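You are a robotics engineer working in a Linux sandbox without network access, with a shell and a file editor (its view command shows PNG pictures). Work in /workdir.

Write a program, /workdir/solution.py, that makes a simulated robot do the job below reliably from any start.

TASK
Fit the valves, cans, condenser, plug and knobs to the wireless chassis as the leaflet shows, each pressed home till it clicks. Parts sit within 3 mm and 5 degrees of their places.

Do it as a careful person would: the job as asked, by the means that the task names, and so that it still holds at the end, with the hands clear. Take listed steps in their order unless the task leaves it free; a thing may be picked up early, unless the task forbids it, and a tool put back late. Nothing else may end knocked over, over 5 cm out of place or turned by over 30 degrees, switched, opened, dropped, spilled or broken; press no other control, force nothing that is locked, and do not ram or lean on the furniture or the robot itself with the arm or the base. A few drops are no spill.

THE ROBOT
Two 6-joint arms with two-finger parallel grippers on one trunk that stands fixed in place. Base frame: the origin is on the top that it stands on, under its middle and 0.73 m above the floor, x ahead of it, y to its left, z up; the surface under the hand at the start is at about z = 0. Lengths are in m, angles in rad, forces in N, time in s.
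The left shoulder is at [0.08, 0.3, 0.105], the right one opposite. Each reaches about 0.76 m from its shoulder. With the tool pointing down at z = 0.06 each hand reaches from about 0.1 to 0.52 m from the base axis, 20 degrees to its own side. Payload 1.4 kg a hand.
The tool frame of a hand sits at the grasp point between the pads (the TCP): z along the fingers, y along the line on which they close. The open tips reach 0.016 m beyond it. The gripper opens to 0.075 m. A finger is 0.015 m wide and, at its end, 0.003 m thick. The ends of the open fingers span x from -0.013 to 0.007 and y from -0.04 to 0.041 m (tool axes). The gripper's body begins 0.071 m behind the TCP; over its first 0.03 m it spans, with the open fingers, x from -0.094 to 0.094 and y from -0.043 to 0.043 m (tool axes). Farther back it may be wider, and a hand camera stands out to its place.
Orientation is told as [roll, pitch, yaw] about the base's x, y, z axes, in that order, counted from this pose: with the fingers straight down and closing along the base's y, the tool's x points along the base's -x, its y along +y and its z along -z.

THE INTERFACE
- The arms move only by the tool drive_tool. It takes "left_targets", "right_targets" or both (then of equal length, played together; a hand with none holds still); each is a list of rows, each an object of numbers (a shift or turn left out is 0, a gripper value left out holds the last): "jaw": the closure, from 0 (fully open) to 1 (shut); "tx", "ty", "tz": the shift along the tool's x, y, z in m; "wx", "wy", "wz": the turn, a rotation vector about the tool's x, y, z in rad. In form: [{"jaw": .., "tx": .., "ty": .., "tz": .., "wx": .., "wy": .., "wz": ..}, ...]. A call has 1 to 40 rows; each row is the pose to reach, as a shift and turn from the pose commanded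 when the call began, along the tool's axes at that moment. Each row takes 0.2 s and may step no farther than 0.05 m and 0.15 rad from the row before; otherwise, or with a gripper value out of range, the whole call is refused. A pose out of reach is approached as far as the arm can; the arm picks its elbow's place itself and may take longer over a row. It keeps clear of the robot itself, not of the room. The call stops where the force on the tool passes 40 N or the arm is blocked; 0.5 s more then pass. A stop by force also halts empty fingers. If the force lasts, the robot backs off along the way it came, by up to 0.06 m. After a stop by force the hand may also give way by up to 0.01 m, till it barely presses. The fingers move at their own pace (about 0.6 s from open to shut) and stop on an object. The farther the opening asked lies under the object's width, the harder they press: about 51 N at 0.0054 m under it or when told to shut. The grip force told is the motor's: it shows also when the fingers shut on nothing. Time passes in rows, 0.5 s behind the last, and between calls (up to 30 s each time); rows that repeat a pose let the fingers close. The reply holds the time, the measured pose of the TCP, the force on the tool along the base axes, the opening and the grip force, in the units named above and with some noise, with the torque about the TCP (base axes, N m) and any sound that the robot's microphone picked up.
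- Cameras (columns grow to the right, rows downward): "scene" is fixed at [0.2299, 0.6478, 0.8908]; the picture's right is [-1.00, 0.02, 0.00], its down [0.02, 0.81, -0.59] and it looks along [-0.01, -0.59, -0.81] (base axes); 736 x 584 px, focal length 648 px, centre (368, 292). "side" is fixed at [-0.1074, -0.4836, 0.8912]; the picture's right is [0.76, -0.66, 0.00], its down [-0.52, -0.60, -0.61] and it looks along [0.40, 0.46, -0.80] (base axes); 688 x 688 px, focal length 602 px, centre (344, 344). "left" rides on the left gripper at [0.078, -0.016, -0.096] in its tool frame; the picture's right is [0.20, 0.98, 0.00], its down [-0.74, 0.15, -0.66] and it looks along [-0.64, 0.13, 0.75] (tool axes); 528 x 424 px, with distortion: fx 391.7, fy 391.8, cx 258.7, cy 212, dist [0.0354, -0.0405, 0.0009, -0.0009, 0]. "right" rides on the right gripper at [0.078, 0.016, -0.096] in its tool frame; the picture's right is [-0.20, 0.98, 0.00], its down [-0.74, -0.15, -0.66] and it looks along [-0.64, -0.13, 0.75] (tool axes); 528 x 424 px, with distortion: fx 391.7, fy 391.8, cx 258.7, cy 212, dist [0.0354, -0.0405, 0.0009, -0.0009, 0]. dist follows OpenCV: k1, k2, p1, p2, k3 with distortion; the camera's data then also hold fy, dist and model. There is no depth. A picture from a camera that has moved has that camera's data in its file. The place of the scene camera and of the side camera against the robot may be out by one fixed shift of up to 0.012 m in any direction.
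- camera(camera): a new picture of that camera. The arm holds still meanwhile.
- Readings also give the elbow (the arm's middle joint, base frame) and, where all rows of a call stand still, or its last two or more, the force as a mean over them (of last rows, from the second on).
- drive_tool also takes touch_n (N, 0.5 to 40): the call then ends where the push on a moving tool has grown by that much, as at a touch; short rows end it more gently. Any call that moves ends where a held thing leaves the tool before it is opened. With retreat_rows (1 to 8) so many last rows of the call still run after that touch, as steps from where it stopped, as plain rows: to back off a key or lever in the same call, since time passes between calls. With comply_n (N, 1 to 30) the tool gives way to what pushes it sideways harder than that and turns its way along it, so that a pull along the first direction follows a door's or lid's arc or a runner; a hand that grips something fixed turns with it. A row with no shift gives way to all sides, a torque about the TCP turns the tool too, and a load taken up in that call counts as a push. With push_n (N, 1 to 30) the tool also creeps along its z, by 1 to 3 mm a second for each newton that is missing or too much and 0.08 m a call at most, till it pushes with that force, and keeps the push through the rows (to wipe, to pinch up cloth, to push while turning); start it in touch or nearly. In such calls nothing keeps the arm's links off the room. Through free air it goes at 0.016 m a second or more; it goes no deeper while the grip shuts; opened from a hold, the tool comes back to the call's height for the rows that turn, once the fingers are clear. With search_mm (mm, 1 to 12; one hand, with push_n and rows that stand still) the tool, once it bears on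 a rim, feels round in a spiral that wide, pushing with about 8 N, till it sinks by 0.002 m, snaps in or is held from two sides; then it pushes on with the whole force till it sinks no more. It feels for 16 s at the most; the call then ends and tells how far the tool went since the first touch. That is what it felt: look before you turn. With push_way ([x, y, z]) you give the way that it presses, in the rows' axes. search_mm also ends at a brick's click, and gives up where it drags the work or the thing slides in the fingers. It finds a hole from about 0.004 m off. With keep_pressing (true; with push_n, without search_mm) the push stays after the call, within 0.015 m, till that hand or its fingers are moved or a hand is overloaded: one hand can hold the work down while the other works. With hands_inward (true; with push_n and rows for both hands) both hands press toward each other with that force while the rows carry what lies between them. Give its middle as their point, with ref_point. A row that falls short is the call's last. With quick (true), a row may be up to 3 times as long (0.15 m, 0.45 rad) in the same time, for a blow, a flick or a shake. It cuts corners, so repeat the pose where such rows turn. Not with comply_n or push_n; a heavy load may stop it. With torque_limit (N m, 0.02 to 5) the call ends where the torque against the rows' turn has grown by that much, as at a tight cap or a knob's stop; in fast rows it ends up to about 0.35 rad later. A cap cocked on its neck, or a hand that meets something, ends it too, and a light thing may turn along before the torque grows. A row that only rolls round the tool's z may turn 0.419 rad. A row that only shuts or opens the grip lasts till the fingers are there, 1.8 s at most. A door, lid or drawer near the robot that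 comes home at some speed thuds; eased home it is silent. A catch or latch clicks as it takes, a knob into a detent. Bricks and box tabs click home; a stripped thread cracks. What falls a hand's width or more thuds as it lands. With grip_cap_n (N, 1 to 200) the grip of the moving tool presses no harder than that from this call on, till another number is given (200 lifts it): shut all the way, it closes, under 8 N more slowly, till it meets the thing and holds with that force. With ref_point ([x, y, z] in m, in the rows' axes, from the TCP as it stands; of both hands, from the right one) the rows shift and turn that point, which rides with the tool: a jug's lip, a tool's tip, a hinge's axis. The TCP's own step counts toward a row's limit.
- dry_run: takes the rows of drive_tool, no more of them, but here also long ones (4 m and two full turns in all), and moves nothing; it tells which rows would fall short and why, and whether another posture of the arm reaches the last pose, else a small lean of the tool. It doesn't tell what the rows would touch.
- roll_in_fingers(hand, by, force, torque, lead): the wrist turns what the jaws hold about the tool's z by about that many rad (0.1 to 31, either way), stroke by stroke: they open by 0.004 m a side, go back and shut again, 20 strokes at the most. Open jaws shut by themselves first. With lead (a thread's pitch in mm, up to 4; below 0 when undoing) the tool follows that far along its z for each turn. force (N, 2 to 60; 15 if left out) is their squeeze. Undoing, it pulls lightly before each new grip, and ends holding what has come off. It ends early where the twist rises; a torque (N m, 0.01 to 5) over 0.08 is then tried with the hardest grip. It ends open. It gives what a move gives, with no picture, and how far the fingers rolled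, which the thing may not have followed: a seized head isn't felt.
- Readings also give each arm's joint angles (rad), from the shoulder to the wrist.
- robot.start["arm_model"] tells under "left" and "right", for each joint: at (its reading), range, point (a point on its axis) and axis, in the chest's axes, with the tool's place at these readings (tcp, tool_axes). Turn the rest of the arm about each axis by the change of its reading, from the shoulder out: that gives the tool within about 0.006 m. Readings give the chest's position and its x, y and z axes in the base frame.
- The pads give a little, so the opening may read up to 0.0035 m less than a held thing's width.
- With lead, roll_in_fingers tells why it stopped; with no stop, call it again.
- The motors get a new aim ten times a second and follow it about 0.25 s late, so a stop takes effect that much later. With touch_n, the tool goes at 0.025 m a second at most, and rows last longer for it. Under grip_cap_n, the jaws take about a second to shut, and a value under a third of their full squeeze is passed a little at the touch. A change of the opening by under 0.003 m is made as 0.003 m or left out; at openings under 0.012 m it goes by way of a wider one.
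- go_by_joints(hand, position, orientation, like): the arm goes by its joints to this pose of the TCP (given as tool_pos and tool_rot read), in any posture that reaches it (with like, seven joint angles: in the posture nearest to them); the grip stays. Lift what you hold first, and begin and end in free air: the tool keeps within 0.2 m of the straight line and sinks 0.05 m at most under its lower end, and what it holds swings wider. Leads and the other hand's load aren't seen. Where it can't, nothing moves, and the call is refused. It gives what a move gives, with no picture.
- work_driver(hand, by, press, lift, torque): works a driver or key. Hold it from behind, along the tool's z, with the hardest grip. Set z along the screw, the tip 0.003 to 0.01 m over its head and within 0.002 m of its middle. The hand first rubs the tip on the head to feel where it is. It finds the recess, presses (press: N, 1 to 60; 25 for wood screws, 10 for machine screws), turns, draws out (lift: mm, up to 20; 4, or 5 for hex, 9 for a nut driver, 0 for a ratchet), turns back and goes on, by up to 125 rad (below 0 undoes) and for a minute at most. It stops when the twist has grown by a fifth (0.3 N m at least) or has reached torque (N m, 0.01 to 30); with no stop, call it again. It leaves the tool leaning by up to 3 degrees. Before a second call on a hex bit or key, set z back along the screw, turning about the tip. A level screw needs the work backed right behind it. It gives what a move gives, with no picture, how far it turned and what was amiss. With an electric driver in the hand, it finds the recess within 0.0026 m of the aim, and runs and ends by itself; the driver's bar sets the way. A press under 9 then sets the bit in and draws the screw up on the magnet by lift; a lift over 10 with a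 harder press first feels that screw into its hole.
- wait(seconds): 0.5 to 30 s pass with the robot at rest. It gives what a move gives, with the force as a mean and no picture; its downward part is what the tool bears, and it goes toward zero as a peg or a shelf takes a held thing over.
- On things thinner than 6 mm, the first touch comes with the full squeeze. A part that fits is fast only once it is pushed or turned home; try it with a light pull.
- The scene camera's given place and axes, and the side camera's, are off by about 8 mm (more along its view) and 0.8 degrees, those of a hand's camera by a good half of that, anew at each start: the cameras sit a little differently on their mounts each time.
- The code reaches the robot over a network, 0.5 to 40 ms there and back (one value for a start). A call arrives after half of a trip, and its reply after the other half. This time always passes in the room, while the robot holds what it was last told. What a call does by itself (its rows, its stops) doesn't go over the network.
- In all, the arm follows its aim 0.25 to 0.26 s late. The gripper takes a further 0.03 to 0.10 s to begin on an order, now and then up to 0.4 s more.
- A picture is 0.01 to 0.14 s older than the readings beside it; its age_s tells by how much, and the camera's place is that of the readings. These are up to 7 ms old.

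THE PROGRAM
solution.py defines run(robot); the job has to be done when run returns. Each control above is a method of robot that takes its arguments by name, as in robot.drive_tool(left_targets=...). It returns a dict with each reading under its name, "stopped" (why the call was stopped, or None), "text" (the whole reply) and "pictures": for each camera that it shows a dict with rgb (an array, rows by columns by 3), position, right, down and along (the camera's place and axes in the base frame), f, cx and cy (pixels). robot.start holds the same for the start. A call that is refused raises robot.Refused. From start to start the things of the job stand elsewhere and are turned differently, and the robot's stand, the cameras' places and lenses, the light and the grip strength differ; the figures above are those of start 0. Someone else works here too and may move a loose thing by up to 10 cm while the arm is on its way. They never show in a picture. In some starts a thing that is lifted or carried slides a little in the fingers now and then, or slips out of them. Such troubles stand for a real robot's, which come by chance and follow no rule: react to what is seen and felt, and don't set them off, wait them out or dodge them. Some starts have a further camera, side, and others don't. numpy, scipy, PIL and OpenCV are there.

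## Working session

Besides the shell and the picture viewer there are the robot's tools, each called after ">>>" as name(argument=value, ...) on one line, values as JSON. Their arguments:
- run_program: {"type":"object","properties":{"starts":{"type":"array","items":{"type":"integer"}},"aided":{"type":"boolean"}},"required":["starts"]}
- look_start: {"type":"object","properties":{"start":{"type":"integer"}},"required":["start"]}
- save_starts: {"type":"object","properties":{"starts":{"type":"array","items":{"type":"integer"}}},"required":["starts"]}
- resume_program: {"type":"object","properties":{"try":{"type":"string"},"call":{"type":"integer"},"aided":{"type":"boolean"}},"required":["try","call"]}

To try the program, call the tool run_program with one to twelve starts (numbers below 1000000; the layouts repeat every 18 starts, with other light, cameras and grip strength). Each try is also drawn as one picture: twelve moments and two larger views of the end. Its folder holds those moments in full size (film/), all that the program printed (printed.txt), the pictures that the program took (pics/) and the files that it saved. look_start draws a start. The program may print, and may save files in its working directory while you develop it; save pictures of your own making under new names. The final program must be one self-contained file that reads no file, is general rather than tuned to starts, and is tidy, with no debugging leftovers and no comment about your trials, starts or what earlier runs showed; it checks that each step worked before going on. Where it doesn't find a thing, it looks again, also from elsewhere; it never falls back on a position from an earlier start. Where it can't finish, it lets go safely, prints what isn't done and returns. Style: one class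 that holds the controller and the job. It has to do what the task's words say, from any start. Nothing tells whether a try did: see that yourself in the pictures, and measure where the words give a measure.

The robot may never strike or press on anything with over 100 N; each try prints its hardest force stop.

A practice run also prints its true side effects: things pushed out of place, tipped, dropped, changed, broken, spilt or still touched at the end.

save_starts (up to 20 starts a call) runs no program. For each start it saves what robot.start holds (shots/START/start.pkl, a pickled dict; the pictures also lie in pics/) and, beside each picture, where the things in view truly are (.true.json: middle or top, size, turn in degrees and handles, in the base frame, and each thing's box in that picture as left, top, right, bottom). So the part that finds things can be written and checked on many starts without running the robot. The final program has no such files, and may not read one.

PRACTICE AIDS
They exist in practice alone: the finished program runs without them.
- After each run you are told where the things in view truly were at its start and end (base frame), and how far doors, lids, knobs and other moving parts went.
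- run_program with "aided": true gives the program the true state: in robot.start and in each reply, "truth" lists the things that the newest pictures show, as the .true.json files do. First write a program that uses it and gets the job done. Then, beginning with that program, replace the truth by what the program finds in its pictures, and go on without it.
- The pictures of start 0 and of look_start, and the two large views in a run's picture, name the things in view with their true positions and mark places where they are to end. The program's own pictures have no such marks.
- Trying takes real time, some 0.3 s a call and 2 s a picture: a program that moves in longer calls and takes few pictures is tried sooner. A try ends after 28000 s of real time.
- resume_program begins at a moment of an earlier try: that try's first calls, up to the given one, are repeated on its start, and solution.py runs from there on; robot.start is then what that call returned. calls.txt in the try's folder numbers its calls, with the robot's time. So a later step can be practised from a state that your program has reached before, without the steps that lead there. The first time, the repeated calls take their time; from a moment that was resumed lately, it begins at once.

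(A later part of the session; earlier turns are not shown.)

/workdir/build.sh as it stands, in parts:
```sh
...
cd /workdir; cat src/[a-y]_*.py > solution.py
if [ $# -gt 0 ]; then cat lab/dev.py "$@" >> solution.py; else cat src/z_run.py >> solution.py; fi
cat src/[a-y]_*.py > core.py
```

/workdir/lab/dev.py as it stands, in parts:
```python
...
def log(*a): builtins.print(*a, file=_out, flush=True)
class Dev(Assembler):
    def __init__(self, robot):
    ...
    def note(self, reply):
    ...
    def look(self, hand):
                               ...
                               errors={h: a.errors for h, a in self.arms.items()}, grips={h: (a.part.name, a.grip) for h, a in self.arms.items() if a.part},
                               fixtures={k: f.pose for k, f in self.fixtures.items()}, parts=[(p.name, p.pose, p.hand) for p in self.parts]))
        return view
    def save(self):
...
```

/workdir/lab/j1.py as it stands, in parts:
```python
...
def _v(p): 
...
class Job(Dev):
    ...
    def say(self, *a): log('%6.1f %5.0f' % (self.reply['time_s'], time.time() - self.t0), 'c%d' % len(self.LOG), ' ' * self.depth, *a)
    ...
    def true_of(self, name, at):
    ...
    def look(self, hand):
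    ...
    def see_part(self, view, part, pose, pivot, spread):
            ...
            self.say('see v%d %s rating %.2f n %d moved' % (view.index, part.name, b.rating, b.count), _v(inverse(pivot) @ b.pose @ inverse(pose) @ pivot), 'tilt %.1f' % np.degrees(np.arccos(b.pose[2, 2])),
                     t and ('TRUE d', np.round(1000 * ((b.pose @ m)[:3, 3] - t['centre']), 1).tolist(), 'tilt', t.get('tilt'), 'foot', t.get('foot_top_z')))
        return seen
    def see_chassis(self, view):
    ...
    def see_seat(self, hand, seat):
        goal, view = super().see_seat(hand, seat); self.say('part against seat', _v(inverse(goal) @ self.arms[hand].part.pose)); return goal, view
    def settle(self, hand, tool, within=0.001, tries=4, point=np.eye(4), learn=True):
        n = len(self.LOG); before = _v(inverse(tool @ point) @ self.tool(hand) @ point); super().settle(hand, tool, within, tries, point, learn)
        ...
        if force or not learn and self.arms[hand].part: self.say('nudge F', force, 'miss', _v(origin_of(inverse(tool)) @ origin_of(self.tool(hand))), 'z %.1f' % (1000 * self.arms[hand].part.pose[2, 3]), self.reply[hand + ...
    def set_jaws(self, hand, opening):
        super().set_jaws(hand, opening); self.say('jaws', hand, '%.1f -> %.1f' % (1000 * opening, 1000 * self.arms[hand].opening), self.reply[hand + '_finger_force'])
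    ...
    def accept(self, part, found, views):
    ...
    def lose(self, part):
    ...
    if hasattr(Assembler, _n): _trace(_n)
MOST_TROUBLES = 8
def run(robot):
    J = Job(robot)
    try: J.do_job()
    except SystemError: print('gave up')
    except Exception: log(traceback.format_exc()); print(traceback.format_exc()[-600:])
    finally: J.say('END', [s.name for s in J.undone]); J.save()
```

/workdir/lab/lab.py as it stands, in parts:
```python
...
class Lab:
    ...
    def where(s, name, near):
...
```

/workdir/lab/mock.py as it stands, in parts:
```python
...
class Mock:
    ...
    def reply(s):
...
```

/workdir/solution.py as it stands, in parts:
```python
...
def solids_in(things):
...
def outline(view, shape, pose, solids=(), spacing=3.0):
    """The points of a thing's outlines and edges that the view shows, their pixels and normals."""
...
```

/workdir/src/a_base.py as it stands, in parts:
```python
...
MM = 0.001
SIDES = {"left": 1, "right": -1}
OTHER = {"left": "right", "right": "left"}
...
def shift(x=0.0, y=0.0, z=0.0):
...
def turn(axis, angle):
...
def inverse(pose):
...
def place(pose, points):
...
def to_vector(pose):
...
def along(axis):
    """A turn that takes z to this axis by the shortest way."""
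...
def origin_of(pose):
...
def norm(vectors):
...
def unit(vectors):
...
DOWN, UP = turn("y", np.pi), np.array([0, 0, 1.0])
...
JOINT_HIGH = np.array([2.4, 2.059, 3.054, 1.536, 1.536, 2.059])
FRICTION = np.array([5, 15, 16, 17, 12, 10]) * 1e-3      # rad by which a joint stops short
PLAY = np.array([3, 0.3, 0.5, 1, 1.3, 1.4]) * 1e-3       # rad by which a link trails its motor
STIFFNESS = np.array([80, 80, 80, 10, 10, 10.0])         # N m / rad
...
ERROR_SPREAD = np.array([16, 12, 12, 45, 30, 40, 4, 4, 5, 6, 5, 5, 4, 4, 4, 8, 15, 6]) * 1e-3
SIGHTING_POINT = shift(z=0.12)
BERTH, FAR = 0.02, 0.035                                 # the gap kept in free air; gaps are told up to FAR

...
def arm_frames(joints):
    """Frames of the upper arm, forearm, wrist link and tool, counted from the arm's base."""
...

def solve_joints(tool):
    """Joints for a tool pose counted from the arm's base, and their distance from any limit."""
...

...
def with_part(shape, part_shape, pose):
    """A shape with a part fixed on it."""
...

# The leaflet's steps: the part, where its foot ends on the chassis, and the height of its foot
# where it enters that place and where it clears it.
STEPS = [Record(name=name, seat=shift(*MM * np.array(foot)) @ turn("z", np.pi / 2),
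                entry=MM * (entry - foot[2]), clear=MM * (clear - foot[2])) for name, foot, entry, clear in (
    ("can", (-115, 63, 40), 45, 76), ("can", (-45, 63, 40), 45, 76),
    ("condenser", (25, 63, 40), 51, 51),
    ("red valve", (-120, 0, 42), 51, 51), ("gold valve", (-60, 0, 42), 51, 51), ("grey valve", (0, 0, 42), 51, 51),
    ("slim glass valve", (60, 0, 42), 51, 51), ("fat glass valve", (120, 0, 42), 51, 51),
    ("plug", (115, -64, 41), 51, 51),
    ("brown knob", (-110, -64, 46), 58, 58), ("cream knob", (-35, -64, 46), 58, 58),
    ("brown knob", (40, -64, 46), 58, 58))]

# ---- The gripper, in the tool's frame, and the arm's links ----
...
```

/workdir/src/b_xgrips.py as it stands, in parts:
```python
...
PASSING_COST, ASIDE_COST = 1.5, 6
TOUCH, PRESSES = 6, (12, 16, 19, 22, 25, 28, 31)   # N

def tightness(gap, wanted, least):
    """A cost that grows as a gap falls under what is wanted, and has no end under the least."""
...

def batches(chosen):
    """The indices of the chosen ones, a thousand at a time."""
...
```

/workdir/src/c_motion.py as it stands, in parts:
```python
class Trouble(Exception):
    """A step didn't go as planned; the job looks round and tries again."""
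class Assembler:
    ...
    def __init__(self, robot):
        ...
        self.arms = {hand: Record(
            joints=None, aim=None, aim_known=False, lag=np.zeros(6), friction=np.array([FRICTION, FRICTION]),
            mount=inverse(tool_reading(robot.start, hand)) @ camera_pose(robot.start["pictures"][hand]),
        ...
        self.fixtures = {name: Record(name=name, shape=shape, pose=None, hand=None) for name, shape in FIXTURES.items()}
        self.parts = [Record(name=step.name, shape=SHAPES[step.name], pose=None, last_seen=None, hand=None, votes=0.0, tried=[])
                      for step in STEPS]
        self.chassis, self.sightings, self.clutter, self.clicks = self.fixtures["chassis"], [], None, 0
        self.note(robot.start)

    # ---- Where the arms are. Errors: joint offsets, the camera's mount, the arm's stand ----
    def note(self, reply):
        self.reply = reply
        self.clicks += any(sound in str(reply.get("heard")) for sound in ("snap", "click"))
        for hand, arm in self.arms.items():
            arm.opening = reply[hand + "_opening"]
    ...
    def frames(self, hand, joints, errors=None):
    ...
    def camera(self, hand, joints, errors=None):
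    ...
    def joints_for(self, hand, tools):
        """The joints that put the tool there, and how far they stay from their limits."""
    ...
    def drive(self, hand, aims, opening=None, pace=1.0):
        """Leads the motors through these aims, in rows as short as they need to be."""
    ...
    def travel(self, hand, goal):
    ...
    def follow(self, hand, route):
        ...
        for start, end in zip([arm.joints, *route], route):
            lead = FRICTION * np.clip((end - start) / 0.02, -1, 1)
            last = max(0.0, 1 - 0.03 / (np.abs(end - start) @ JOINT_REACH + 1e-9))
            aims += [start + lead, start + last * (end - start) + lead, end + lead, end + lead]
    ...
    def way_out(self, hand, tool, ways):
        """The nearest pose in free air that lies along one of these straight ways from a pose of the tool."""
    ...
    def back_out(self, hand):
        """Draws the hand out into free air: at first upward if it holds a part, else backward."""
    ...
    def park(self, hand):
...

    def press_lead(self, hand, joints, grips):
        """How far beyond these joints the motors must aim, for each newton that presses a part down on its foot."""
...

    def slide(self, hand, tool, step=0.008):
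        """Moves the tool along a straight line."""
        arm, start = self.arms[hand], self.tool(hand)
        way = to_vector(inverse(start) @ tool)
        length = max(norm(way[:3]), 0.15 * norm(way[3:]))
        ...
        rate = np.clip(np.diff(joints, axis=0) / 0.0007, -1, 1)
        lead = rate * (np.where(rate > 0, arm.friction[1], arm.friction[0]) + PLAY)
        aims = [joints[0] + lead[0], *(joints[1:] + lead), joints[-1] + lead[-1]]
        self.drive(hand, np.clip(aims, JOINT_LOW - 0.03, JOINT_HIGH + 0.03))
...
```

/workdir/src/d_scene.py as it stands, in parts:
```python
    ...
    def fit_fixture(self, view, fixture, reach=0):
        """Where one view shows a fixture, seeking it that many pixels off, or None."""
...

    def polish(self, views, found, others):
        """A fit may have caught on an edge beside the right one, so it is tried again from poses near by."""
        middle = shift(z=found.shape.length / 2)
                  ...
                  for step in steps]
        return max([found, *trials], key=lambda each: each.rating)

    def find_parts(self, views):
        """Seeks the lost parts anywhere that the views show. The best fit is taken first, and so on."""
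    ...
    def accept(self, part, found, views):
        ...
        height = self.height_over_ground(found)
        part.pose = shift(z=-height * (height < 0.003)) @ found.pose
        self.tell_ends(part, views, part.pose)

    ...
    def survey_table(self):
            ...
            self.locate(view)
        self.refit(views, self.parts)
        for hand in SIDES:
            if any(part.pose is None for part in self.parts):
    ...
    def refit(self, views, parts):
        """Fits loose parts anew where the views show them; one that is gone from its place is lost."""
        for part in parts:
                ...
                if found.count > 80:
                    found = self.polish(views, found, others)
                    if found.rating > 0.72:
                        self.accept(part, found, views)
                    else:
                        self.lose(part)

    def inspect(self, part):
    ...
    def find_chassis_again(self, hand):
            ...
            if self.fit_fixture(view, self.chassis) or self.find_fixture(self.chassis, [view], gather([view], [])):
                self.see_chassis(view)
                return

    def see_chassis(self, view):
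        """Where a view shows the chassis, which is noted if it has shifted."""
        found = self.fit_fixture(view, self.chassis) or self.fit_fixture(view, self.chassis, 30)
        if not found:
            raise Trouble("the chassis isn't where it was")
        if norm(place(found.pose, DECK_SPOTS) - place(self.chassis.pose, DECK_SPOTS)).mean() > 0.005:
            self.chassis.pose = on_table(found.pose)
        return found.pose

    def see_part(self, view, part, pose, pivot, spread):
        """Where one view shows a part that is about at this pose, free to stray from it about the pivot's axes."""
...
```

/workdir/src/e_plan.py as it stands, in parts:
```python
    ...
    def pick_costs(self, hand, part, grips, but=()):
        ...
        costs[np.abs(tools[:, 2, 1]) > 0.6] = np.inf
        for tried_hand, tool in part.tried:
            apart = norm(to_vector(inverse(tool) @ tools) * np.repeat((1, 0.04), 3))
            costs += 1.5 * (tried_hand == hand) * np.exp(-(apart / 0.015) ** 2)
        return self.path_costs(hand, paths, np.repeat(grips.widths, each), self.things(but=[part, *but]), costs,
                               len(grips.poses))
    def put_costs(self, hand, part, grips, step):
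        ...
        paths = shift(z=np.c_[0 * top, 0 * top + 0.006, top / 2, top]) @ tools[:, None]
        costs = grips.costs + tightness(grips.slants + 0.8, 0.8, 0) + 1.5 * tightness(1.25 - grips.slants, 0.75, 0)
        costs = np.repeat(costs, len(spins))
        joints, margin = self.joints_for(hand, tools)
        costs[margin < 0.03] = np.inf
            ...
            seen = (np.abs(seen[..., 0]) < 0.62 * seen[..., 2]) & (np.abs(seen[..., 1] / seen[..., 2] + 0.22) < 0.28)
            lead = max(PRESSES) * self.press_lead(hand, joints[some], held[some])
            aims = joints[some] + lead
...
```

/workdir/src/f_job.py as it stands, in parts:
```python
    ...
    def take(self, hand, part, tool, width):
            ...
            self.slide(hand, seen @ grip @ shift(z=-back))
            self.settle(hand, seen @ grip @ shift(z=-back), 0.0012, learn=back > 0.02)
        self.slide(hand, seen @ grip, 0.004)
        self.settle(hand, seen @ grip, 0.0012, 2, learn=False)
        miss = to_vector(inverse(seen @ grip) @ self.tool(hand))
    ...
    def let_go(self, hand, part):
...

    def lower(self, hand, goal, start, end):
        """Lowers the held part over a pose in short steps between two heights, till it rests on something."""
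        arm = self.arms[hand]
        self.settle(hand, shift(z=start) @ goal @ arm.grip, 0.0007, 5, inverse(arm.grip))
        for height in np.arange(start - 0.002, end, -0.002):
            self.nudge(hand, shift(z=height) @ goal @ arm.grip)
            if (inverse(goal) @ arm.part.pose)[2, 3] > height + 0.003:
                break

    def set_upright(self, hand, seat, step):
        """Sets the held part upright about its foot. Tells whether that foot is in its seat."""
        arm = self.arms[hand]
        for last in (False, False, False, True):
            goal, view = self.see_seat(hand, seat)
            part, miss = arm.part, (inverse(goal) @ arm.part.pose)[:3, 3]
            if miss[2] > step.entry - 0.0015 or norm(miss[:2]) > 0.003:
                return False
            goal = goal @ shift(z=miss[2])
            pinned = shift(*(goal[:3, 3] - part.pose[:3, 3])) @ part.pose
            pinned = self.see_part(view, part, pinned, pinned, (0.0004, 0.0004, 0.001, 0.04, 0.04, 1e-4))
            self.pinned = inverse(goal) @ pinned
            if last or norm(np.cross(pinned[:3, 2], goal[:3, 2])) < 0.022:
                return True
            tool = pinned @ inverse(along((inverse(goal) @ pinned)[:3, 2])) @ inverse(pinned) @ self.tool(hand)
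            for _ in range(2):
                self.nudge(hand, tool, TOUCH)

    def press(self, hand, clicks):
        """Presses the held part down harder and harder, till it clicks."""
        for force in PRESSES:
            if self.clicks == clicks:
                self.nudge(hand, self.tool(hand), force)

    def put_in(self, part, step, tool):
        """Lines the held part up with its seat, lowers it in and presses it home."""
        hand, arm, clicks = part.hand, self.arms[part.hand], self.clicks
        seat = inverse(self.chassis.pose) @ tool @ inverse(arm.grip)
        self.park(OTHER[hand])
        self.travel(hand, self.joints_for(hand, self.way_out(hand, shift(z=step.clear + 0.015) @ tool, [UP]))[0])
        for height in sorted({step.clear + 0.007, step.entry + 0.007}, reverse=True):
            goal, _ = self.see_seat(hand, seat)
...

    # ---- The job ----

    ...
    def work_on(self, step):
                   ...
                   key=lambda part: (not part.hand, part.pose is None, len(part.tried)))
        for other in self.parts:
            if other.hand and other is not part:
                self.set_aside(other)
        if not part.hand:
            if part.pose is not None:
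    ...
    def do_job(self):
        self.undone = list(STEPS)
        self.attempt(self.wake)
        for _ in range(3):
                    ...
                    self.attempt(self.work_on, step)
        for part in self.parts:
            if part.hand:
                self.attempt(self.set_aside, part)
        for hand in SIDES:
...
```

```bash
cd /workdir && cp -r src tmp/src_v1 && python3 - <<'EOF'
import re
def sub(f, old, new, count=1):
    s=open(f).read(); assert old in s, (f, old); open(f,'w').write(s.replace(old,new,count))
A='src/a_base.py'; C='src/c_motion.py'; D='src/d_scene.py'; E='src/e_plan.py'; F='src/f_job.py'; G='src/b_xgrips.py'
sub(A,"""FRICTION = np.array([5, 15, 16, 17, 12, 10]) * 1e-3      # rad by which a joint stops short
""","""FRICTION = np.array([7, 5.7, 6.5, 11.5, 11, 10]) * 1e-3  # rad by which a joint stops short
LOAD_FRICTION = np.array([0, 2.15, 2, 5, 6, 0]) * 1e-3   # and more for each N m that it bears
SCATTER = np.array([1.6, 2.1, 2.6, 3, 1.8, 1.8]) * 1e-3  # rad by which that varies
""")
sub(A,"""SIGHTING_POINT = shift(z=0.12)
""","""JOINT_SETS = np.array(list(itertools.product((0, 1), repeat=6)))
SIGHTING_POINT = shift(z=0.12)
""")
sub(A,'''def solve_joints(tool):''','''def probed(joints):
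    """These joints, and then with each one turned a hundredth of a mrad farther."""
    return joints[..., None, :] + 1e-5 * np.eye(7, 6, -1)


def loads_on(joints):
    """The torque that each joint bears from the arm's weight."""
    _, fore, wrist, tool = arm_frames(probed(joints))
    energy = (9.8 * fore + 6.9 * wrist + 9.8 * tool @ shift(-0.03, 0, -0.11))[..., 2, 3]
    return (energy[..., 1:] - energy[..., :1]) / 1e-5


def solve_joints(tool):''')
sub(A,'''# The leaflet's steps: the part, where its foot ends on the chassis, and the height of its foot
# where it enters that place and where it clears it.
STEPS = [Record(name=name, seat=shift(*MM * np.array(foot)) @ turn("z", np.pi / 2),
                entry=MM * (entry - foot[2]), clear=MM * (clear - foot[2])) for name, foot, entry, clear in (
    ("can", (-115, 63, 40), 45, 76), ("can", (-45, 63, 40), 45, 76),
    ("condenser", (25, 63, 40), 51, 51),
    ("red valve", (-120, 0, 42), 51, 51), ("gold valve", (-60, 0, 42), 51, 51), ("grey valve", (0, 0, 42), 51, 51),
    ("slim glass valve", (60, 0, 42), 51, 51), ("fat glass valve", (120, 0, 42), 51, 51),
    ("plug", (115, -64, 41), 51, 51),
    ("brown knob", (-110, -64, 46), 58, 58), ("cream knob", (-35, -64, 46), 58, 58),
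    ("brown knob", (40, -64, 46), 58, 58))]
''','''# The leaflet's steps: the part, where its foot ends on the chassis, and how far over that seat the
# foot may rest before the press, enters its place and clears it.
STEPS = [Record(name=name, seat=shift(*MM * np.array(foot)) @ turn("z", np.pi / 2), rest=MM * rest, entry=MM * entry,
                clear=MM * clear) for name, foot, (rest, entry, clear) in (
    ("can", (-115, 63, 40), (4, 5, 36)), ("can", (-45, 63, 40), (4, 5, 36)),
    ("condenser", (25, 63, 40), (10, 12, 12)),
    ("red valve", (-120, 0, 42), (11, 10, 10)), ("gold valve", (-60, 0, 42), (11, 10, 10)),
    ("grey valve", (0, 0, 42), (11, 10, 10)),
    ("slim glass valve", (60, 0, 42), (11, 10, 10)), ("fat glass valve", (120, 0, 42), (11, 10, 10)),
    ("plug", (115, -64, 41), (11, 10, 10)),
    ("brown knob", (-110, -64, 46), (10, 12, 12)), ("cream knob", (-35, -64, 46), (10, 12, 12)),
    ("brown knob", (40, -64, 46), (10, 12, 12)))]
''')
sub(C,"lag=np.zeros(6), friction=np.array([FRICTION, FRICTION]),","lag=np.zeros(6), friction=np.ones(6),")
sub(C,'''        self.clicks += any(sound in str(reply.get("heard")) for sound in ("snap", "click"))
''','''        heard = str(reply.get("heard"))
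        self.clicks += heard.count("snap") + heard.count("click") - heard.count("pop")
''')
sub(C,'''            lead = FRICTION * np.clip((end - start) / 0.02, -1, 1)
''','''            lead = self.lead(hand, end, np.clip((end - start) / 0.02, -1, 1))
''')
s=open(C).read(); i=s.index("    def press_lead("); j=s.index("    def slide(")
s=s[:i]+'''    def lead(self, hand, joints, ways):
        """How far beyond these joints the motors must aim, for each to get there moving its way."""
        loads = loads_on(joints)
        return ways * (FRICTION + LOAD_FRICTION * np.abs(loads)) * self.arms[hand].friction + 0.0004 * loads

    def press_lead(self, hand, joints, grips):
        """How far beyond these joints the motors must aim, for each newton that presses a part down on its foot."""
        heights = (self.frames(hand, probed(joints))[3] @ inverse(grips)[..., None, :, :])[..., 2, 3]
        return (heights[..., :1] - heights[..., 1:]) / 1e-5 / STIFFNESS

    def steps_to(self, hand, tool):
        """Joint steps to a near pose. Each joint that moves lands a little off, so no more move than is worth it."""
        arm = self.arms[hand]
        points = self.frames(hand, probed(arm.joints))[3] @ (inverse(arm.grip) if arm.part else np.eye(4))
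        slopes = (to_vector(inverse(points[0]) @ points[1:]) / 1e-5 * (1, 1, 0.5, 0.06, 0.06, 0.04)).T
        miss = slopes @ (self.joints_for(hand, tool)[0] - arm.joints - arm.lag)
        steps = JOINT_SETS * (np.linalg.pinv(slopes * JOINT_SETS[:, None]) @ miss)
        return steps[np.argmin(norm(steps @ slopes.T - miss) ** 2 + JOINT_SETS @ (SCATTER * norm(slopes.T)) ** 2)]

    def nudge(self, hand, steps=np.zeros(6), force=0.0):
        """Moves some joints a little and eases the others, pressing the held part down with that force."""
        arm, ways = self.arms[hand], np.sign(steps)
        goal = arm.joints + np.abs(ways) * arm.lag + steps + ways * PLAY
        aim = goal + self.lead(hand, goal, ways) + (force * self.press_lead(hand, arm.joints, arm.grip) if force else 0)
        self.drive(hand, [(arm.aim + aim) / 2, aim, aim], pace=0.4)
        return ways * (goal - arm.joints)

    def settle(self, hand, tool, within=0.001, tries=4, free=True):
        """Brings the tool, or the foot of the part in it, close to a near pose. In free air it learns the friction."""
        arm = self.arms[hand]
        point = inverse(arm.grip) if arm.part else np.eye(4)
        for _ in range(tries):
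            miss, steps = to_vector(inverse(tool @ point) @ self.tool(hand) @ point), self.steps_to(hand, tool)
            if not steps.any() or norm(miss[:3] * (1, 1, 0.6)) < within and norm(miss[3:]) < 18 * within:
                return
            short = self.nudge(hand, steps)
            arm.friction = np.clip(arm.friction + 8 * free * np.clip(short, -0.005, 0.005), 0.4, 2.5)

'''+s[j:]
open(C,'w').write(s)
sub(C,'''        lead = rate * (np.where(rate > 0, arm.friction[1], arm.friction[0]) + PLAY)
''','''        lead = self.lead(hand, joints[1:], rate) + rate * PLAY
''')
sub(C,'''        arm, start = self.arms[hand], self.tool(hand)
        way = to_vector(inverse(start) @ tool)''','''        start = self.tool(hand)
        way = to_vector(inverse(start) @ tool)''')
# scene
sub(D,'''    def polish(self, views, found, others):
        """A fit may have caught on an edge beside the right one, so it is tried again from poses near by."""''','''    def polish(self, views, found, others, margin=0.0):
        """A fit may have caught on an edge beside the right one, so it is tried again from poses near by."""''')
sub(D,"return max([found, *trials], key=lambda each: each.rating)","return max([found, *trials], key=lambda each: each.rating + margin * (each is found))")
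sub(D,'''        part.pose = shift(z=-height * (height < 0.003)) @ found.pose
''','''        part.pose, part.rating = shift(z=-height * (height < 0.003)) @ found.pose, found.rating
''')
sub(D,'''                    found = self.polish(views, found, others)
                    if found.rating > 0.72:
                        self.accept(part, found, views)
                    else:
                        self.lose(part)
''','''                    found = self.polish(views, found, others, 0.025)
                    if found.rating > (0.72 if part is parts[0] else part.rating - 0.02):
                        self.accept(part, found, views)
                    elif part is parts[0] or found.rating < 0.62:
                        self.lose(part)
''')
sub(D,'''        """Fits loose parts anew where the views show them; one that is gone from its place is lost."""''','''        """Fits parts anew, the first in any case and the others if these views are no worse. What is gone is lost."""''')
sub(D,'''        self.refit(views, self.parts)
        for hand in SIDES:''','''        for part in self.parts:
            self.refit(views, [part])
        for hand in SIDES:''')
sub(D,'''                self.refit(views, self.parts)
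                self.find_parts(views)''','''                self.refit(views, [part] + self.parts)
                self.find_parts(views)''')
sub(D,'''        found = self.fit_fixture(view, self.chassis) or self.fit_fixture(view, self.chassis, 30)
        if not found:
            raise Trouble("the chassis isn't where it was")
''','''        found = self.fit_fixture(view, self.chassis) or self.fit_fixture(view, self.chassis, 30)
        if not found:
            held = solids_in([part for part in self.parts if part.hand])
            self.chassis_doubted = len(outline(view, self.chassis.shape, self.chassis.pose, held)[0]) > 200
            if self.chassis_doubted:
                raise Trouble("the chassis isn't where it was")
            return self.chassis.pose
''')
sub(D,'''                self.see_chassis(view)
                return
''','''                self.see_chassis(view)
                self.chassis_doubted = False
                return
''')
sub(C,'''        self.note(robot.start)
''','''        self.chassis_doubted, self.undone = False, list(STEPS)
        self.note(robot.start)
''')
sub(C,'''pose=None, last_seen=None, hand=None, votes=0.0, tried=[])
                      for step in STEPS]''','''pose=None, last_seen=None, hand=None,
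                             rating=0.0, votes=0.0, tried=[]) for step in STEPS]''')
# plan
sub(E,'''        for tried_hand, tool in part.tried:
            apart = norm(to_vector(inverse(tool) @ tools) * np.repeat((1, 0.04), 3))
            costs += 1.5 * (tried_hand == hand) * np.exp(-(apart / 0.015) ** 2)
''','''        costs += repeat_costs(hand, part, tools)
''')
sub(E,'''        costs = grips.costs + tightness(grips.slants + 0.8, 0.8, 0) + 1.5 * tightness(1.25 - grips.slants, 0.75, 0)
        costs = np.repeat(costs, len(spins))
''','''        costs = grips.costs + tightness(grips.slants + 0.8, 0.8, 0) + 4 * tightness(1.1 - grips.slants, 0.75, 0)
        costs = np.repeat(costs, len(spins)) + repeat_costs(hand, part, tools)
''')
sub(G,'''def batches(chosen):''','''def repeat_costs(hand, part, tools):
    """A cost for poses of the tool like those that have been tried with this part."""
    return sum(1.5 * np.exp(-(norm(to_vector(inverse(tool) @ tools) * np.repeat((1, 0.04), 3)) / 0.015) ** 2)
               for tried_hand, tool in part.tried if tried_hand == hand)


def batches(chosen):''')
sub(G,"TOUCH, PRESSES = 6, (12, 16, 19, 22, 25, 28, 31)   # N","TOUCH, PRESSES = 6, (11, 15, 18, 21, 24, 27, 30, 33)   # N")
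sub(E,"lead = max(PRESSES) * self.press_lead","lead = 31 * self.press_lead")
# job
sub(F,"0.0012, learn=back > 0.02)","0.0012, free=back > 0.02)")
sub(F,"0.0012, 2, learn=False)","0.0012, 2, free=False)")
s=open(F).read(); i=s.index("    def lower("); j=s.index("    # ---- The job")
s=s[:i]+'''    def lower(self, hand, goal, start, end):
        """Lowers the held part over a pose in short steps between two heights, till it rests on something."""
        arm = self.arms[hand]
        self.settle(hand, shift(z=start) @ goal @ arm.grip, 0.0006, 5)
        for height in np.arange(start - 0.003, end, -0.003):
            self.nudge(hand, self.steps_to(hand, shift(z=height) @ goal @ arm.grip))
            if (inverse(goal) @ arm.part.pose)[2, 3] > height + 0.004:
                break

    def see_seated(self, view, part, goal, height):
        """How a part stands against its seat, given that its foot is over that seat's middle at about this height."""
        guess = goal @ shift(z=height) @ along((inverse(goal) @ part.pose)[:3, 2])
        spread = (0.0004, 0.0004, 0.0015, 0.04, 0.04, 1e-4 if part.shape.round else 0.04)
        self.pinned = inverse(goal) @ self.see_part(view, part, guess, guess, spread)
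        return self.pinned

    def set_upright(self, hand, seat, step):
        """Sets the held part upright about its foot. Tells whether that foot seems to be in its place."""
        for last in (False, False, False, True):
            goal, view = self.see_seat(hand, seat)
            part = self.arms[hand].part
            miss = (inverse(goal) @ part.pose)[:3, 3]
            if miss[2] > step.rest or norm(miss[:2]) > 0.004:
                return False
            stance = self.see_seated(view, part, goal, miss[2])
            if last or norm(stance[:2, 2]) < 0.025:
                return True
            foot = goal @ origin_of(stance)
            tool = foot @ inverse(along(stance[:3, 2])) @ inverse(foot) @ self.tool(hand)
            for _ in range(2):
                self.nudge(hand, self.steps_to(hand, tool), TOUCH)

    def press(self, hand, clicks):
        """Presses the held part down harder and harder, till it clicks. The drop at the click may stop the arm."""
        try:
            for force in PRESSES:
                if self.clicks == clicks:
                    self.nudge(hand, force=force)
        except Trouble:
            if self.clicks == clicks:
                raise

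    def put_in(self, part, step, tool):
        """Lines the held part up with its seat, lowers it in and presses it home."""
        hand, arm, clicks = part.hand, self.arms[part.hand], self.clicks
        seat = inverse(self.chassis.pose) @ tool @ inverse(arm.grip)
        part.tried.append((hand, tool))
        self.park(OTHER[hand])
        self.travel(hand, self.joints_for(hand, self.way_out(hand, shift(z=step.clear + 0.015) @ tool, [UP]))[0])
        for height in sorted({step.clear + 0.007, step.entry + 0.007}, reverse=True):
            goal, _ = self.see_seat(hand, seat)
            above = max((inverse(goal) @ part.pose)[2, 3], height)
            self.settle(hand, shift(z=above) @ goal @ arm.grip, 0.0015, 3)
            self.slide(hand, shift(z=height) @ goal @ arm.grip)
            self.settle(hand, shift(z=height) @ goal @ arm.grip, 0.001, 3)
        for offset in (0, 0.002, -0.002):
            goal, view = self.see_seat(hand, seat)
            away = unit((goal[:3, 3] - view.camera[:3, 3]) * (1, 1, 0))
            self.lower(hand, shift(*offset * away) @ goal, step.entry + 0.003, -0.002)
            self.nudge(hand, force=TOUCH)
            if self.set_upright(hand, seat, step):
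                self.press(hand, clicks)
            self.nudge(hand)
            if self.clicks > clicks:
                break
            self.slide(hand, shift(z=step.entry + 0.007) @ goal @ arm.grip, 0.004)
        else:
            raise Trouble(f"the {part.name} didn't click")
        self.let_go(hand, part)
        view = self.look(hand)
        stance = self.see_seated(view, part, self.see_chassis(view) @ seat, 0)
        self.chassis.shape = with_part(self.chassis.shape, part.shape, step.seat)
        self.parts = [other for other in self.parts if other is not part]
        self.undone = [other for other in self.undone if other is not step]
        self.back_out(hand)

'''+s[j:]
open(F,'w').write(s)
sub(F,'''        for other in self.parts:
            if other.hand and other is not part:
                self.set_aside(other)
''','''        if self.chassis_doubted:
            self.find_chassis_again(OTHER[part.hand or "right"])
        for other in self.parts:
            if other.hand and other is not part:
                self.set_aside(other)
''')
sub(F,'''        self.undone = list(STEPS)
''','')
J='lab/j1.py'
s=open(J).read(); i=s.index("    def settle("); j=s.index("    def set_jaws(")
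s=s[:i]+'''    def settle(self, hand, tool, *a, **k):
        arm = self.arms[hand]; point = inverse(arm.grip) if arm.part else np.eye(4); self.settling = True
        n = len(self.LOG); before = _v(inverse(tool @ point) @ self.tool(hand) @ point)
        try: super().settle(hand, tool, *a, **k)
        finally: self.settling = False
        self.say('settle', before, '->', _v(inverse(tool @ point) @ self.tool(hand) @ point), len(self.LOG) - n)
    def nudge(self, hand, steps=np.zeros(6), force=0.0):
        before = self.tool(hand); r = super().nudge(hand, steps, force); arm = self.arms[hand]
        if not getattr(self, 'settling', 0): self.say('nudge F', force, ''.join('-0+'[int(x) + 1] for x in np.sign(steps)), 'went', np.round(1000 * (self.tool(hand) - before)[:3, 3], 1), arm.part and 'z %.1f' % (1000 * arm.part.pose[2, 3]), self.reply[hand + '_force'])
        return r
    def see_seated(self, view, part, goal, height):
        r = super().see_seated(view, part, goal, height); self.say('STANCE', part.name, 'held' if part.hand else 'free', _v(r), 'tilt %.1f' % np.degrees(np.arccos(r[2, 2])), self.true_seat(part)); return r
    def true_seat(self, part):
        ch = [t for t in self.robot.start.get('truth') or [] if 'chassis' in t['name']]; ch = [t for t in self.truth or [] if 'chassis' in t['name']] or ch
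        t = self.true_of(part.name, (part.pose @ shift(z=part.shape.length / 2))[:3, 3])
        if not ch or not t: return ''
        at = place(inverse(shift(*ch[0]['centre'][:2]) @ turn('z', np.radians(ch[0]['yaw']))), np.array([t['centre']]))[0]
        st = min(STEPS, key=lambda s: norm(s.seat[:2, 3] - at[:2]))
        return 'TRUE', np.round(1000 * (at - st.seat[:3, 3] - (0, 0, part.shape.length / 2)), 1).tolist(), t.get('tilt'), t['foot_top_z'][0], round((t['yaw'] - ch[0]['yaw']) % 360)
'''+s[j:]
s=s.replace("_v(inverse(goal) @ self.arms[hand].part.pose)); return goal, view","_v(inverse(goal) @ self.arms[hand].part.pose), self.true_seat(self.arms[hand].part)); return goal, view")
s=s.replace("""t and ('TRUE d', np.round(1000 * ((b.pose @ m)[:3, 3] - t['centre']), 1).tolist(), 'tilt', t.get('tilt'), 'foot', t.get('foot_top_z')))""","""t and ('T', np.round(1000 * ((b.pose @ m)[:3, 3] - t['centre'])).astype(int).tolist(), t.get('tilt')))""")
s=s.replace("""    J = Job(robot)
""","""    J = Job(robot)
    import os
    n = int(os.getcwd().split('start')[-1].split('_')[0])
    if n in ORDER: STEPS[:] = [STEPS[k] for k in ORDER[n]]; J.undone = list(STEPS)
""").replace("MOST_TROUBLES = 8","MOST_TROUBLES = 12\nORDER = {}")
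s=s.replace("finally: J.say('END', [s.name for s in J.undone]); J.save()","finally: J.say('END', [s.name for s in J.undone], {h: a.friction.round(2).tolist() for h, a in J.arms.items()}); J.save()")
open(J,'w').write(s)
sub('lab/dev.py',"fixtures={k: f.pose for k, f in self.fixtures.items()}, parts=","done=[k for k, s in enumerate(ALL_STEPS) if not any(s is u for u in self.undone) and any(s is u for u in STEPS)], fixtures={k: f.pose for k, f in self.fixtures.items()}, parts=")
sub('lab/dev.py',"class Dev(","ALL_STEPS = list(STEPS)\nclass Dev(")
EOF
grep -n "FRICTION\|learn\|\.nudge(" src/*.py | cut -c1-170
cat > lab/o1.py <<'EOF'
ORDER.update({1: [8, 9, 10, 11], 2: [8, 9, 10, 11], 3: [8, 10, 7], 4: [8, 9, 7], 5: [3, 8, 11], 8: [3, 8, 10], 10: [3, 8, 9], 12: [2, 8, 7], 7: [0, 6, 8], 13: [8, 1, 4]})
MOST_TROUBLES = 6
EOF
./build.sh lab/j1.py lab/o1.py && python3 -c "import ast;ast.parse(open('solution.py').read())"
cat > /tmp/mon.sh <<'EOF'
#!/bin/bash
for i in $(seq 1 20); do sleep 45; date; free -m | head -2 | tail -1; uptime; ps aux --sort=-%cpu | head -4 | cut -c1-160; ls /workdir/runs | tail -2; done
EOF
chmod +x /tmp/mon.sh; nohup /tmp/mon.sh > /tmp/mon.txt 2>&1 &
```

```text
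src/a_base.py:117:FRICTION = np.array([7, 5.7, 6.5, 11.5, 11, 10]) * 1e-3  # rad by which a joint stops short
src/a_base.py:118:LOAD_FRICTION = np.array([0, 2.15, 2, 5, 6, 0]) * 1e-3   # and more for each N m that it bears
src/c_motion.py:254:        return ways * (FRICTION + LOAD_FRICTION * np.abs(loads)) * self.arms[hand].friction + 0.0004 * loads
src/c_motion.py:279:        """Brings the tool, or the foot of the part in it, close to a near pose. In free air it learns the friction."""
src/c_motion.py:286:            short = self.nudge(hand, steps)
src/d_scene.py:231:    def learn_arm(self, hand):
src/d_scene.py:253:            views += self.learn_arm(hand)
src/f_job.py:119:            self.nudge(hand, self.steps_to(hand, shift(z=height) @ goal @ arm.grip))
src/f_job.py:144:                self.nudge(hand, self.steps_to(hand, tool), TOUCH)
src/f_job.py:151:                    self.nudge(hand, force=force)
src/f_job.py:173:            self.nudge(hand, force=TOUCH)
src/f_job.py:176:            self.nudge(hand)
```

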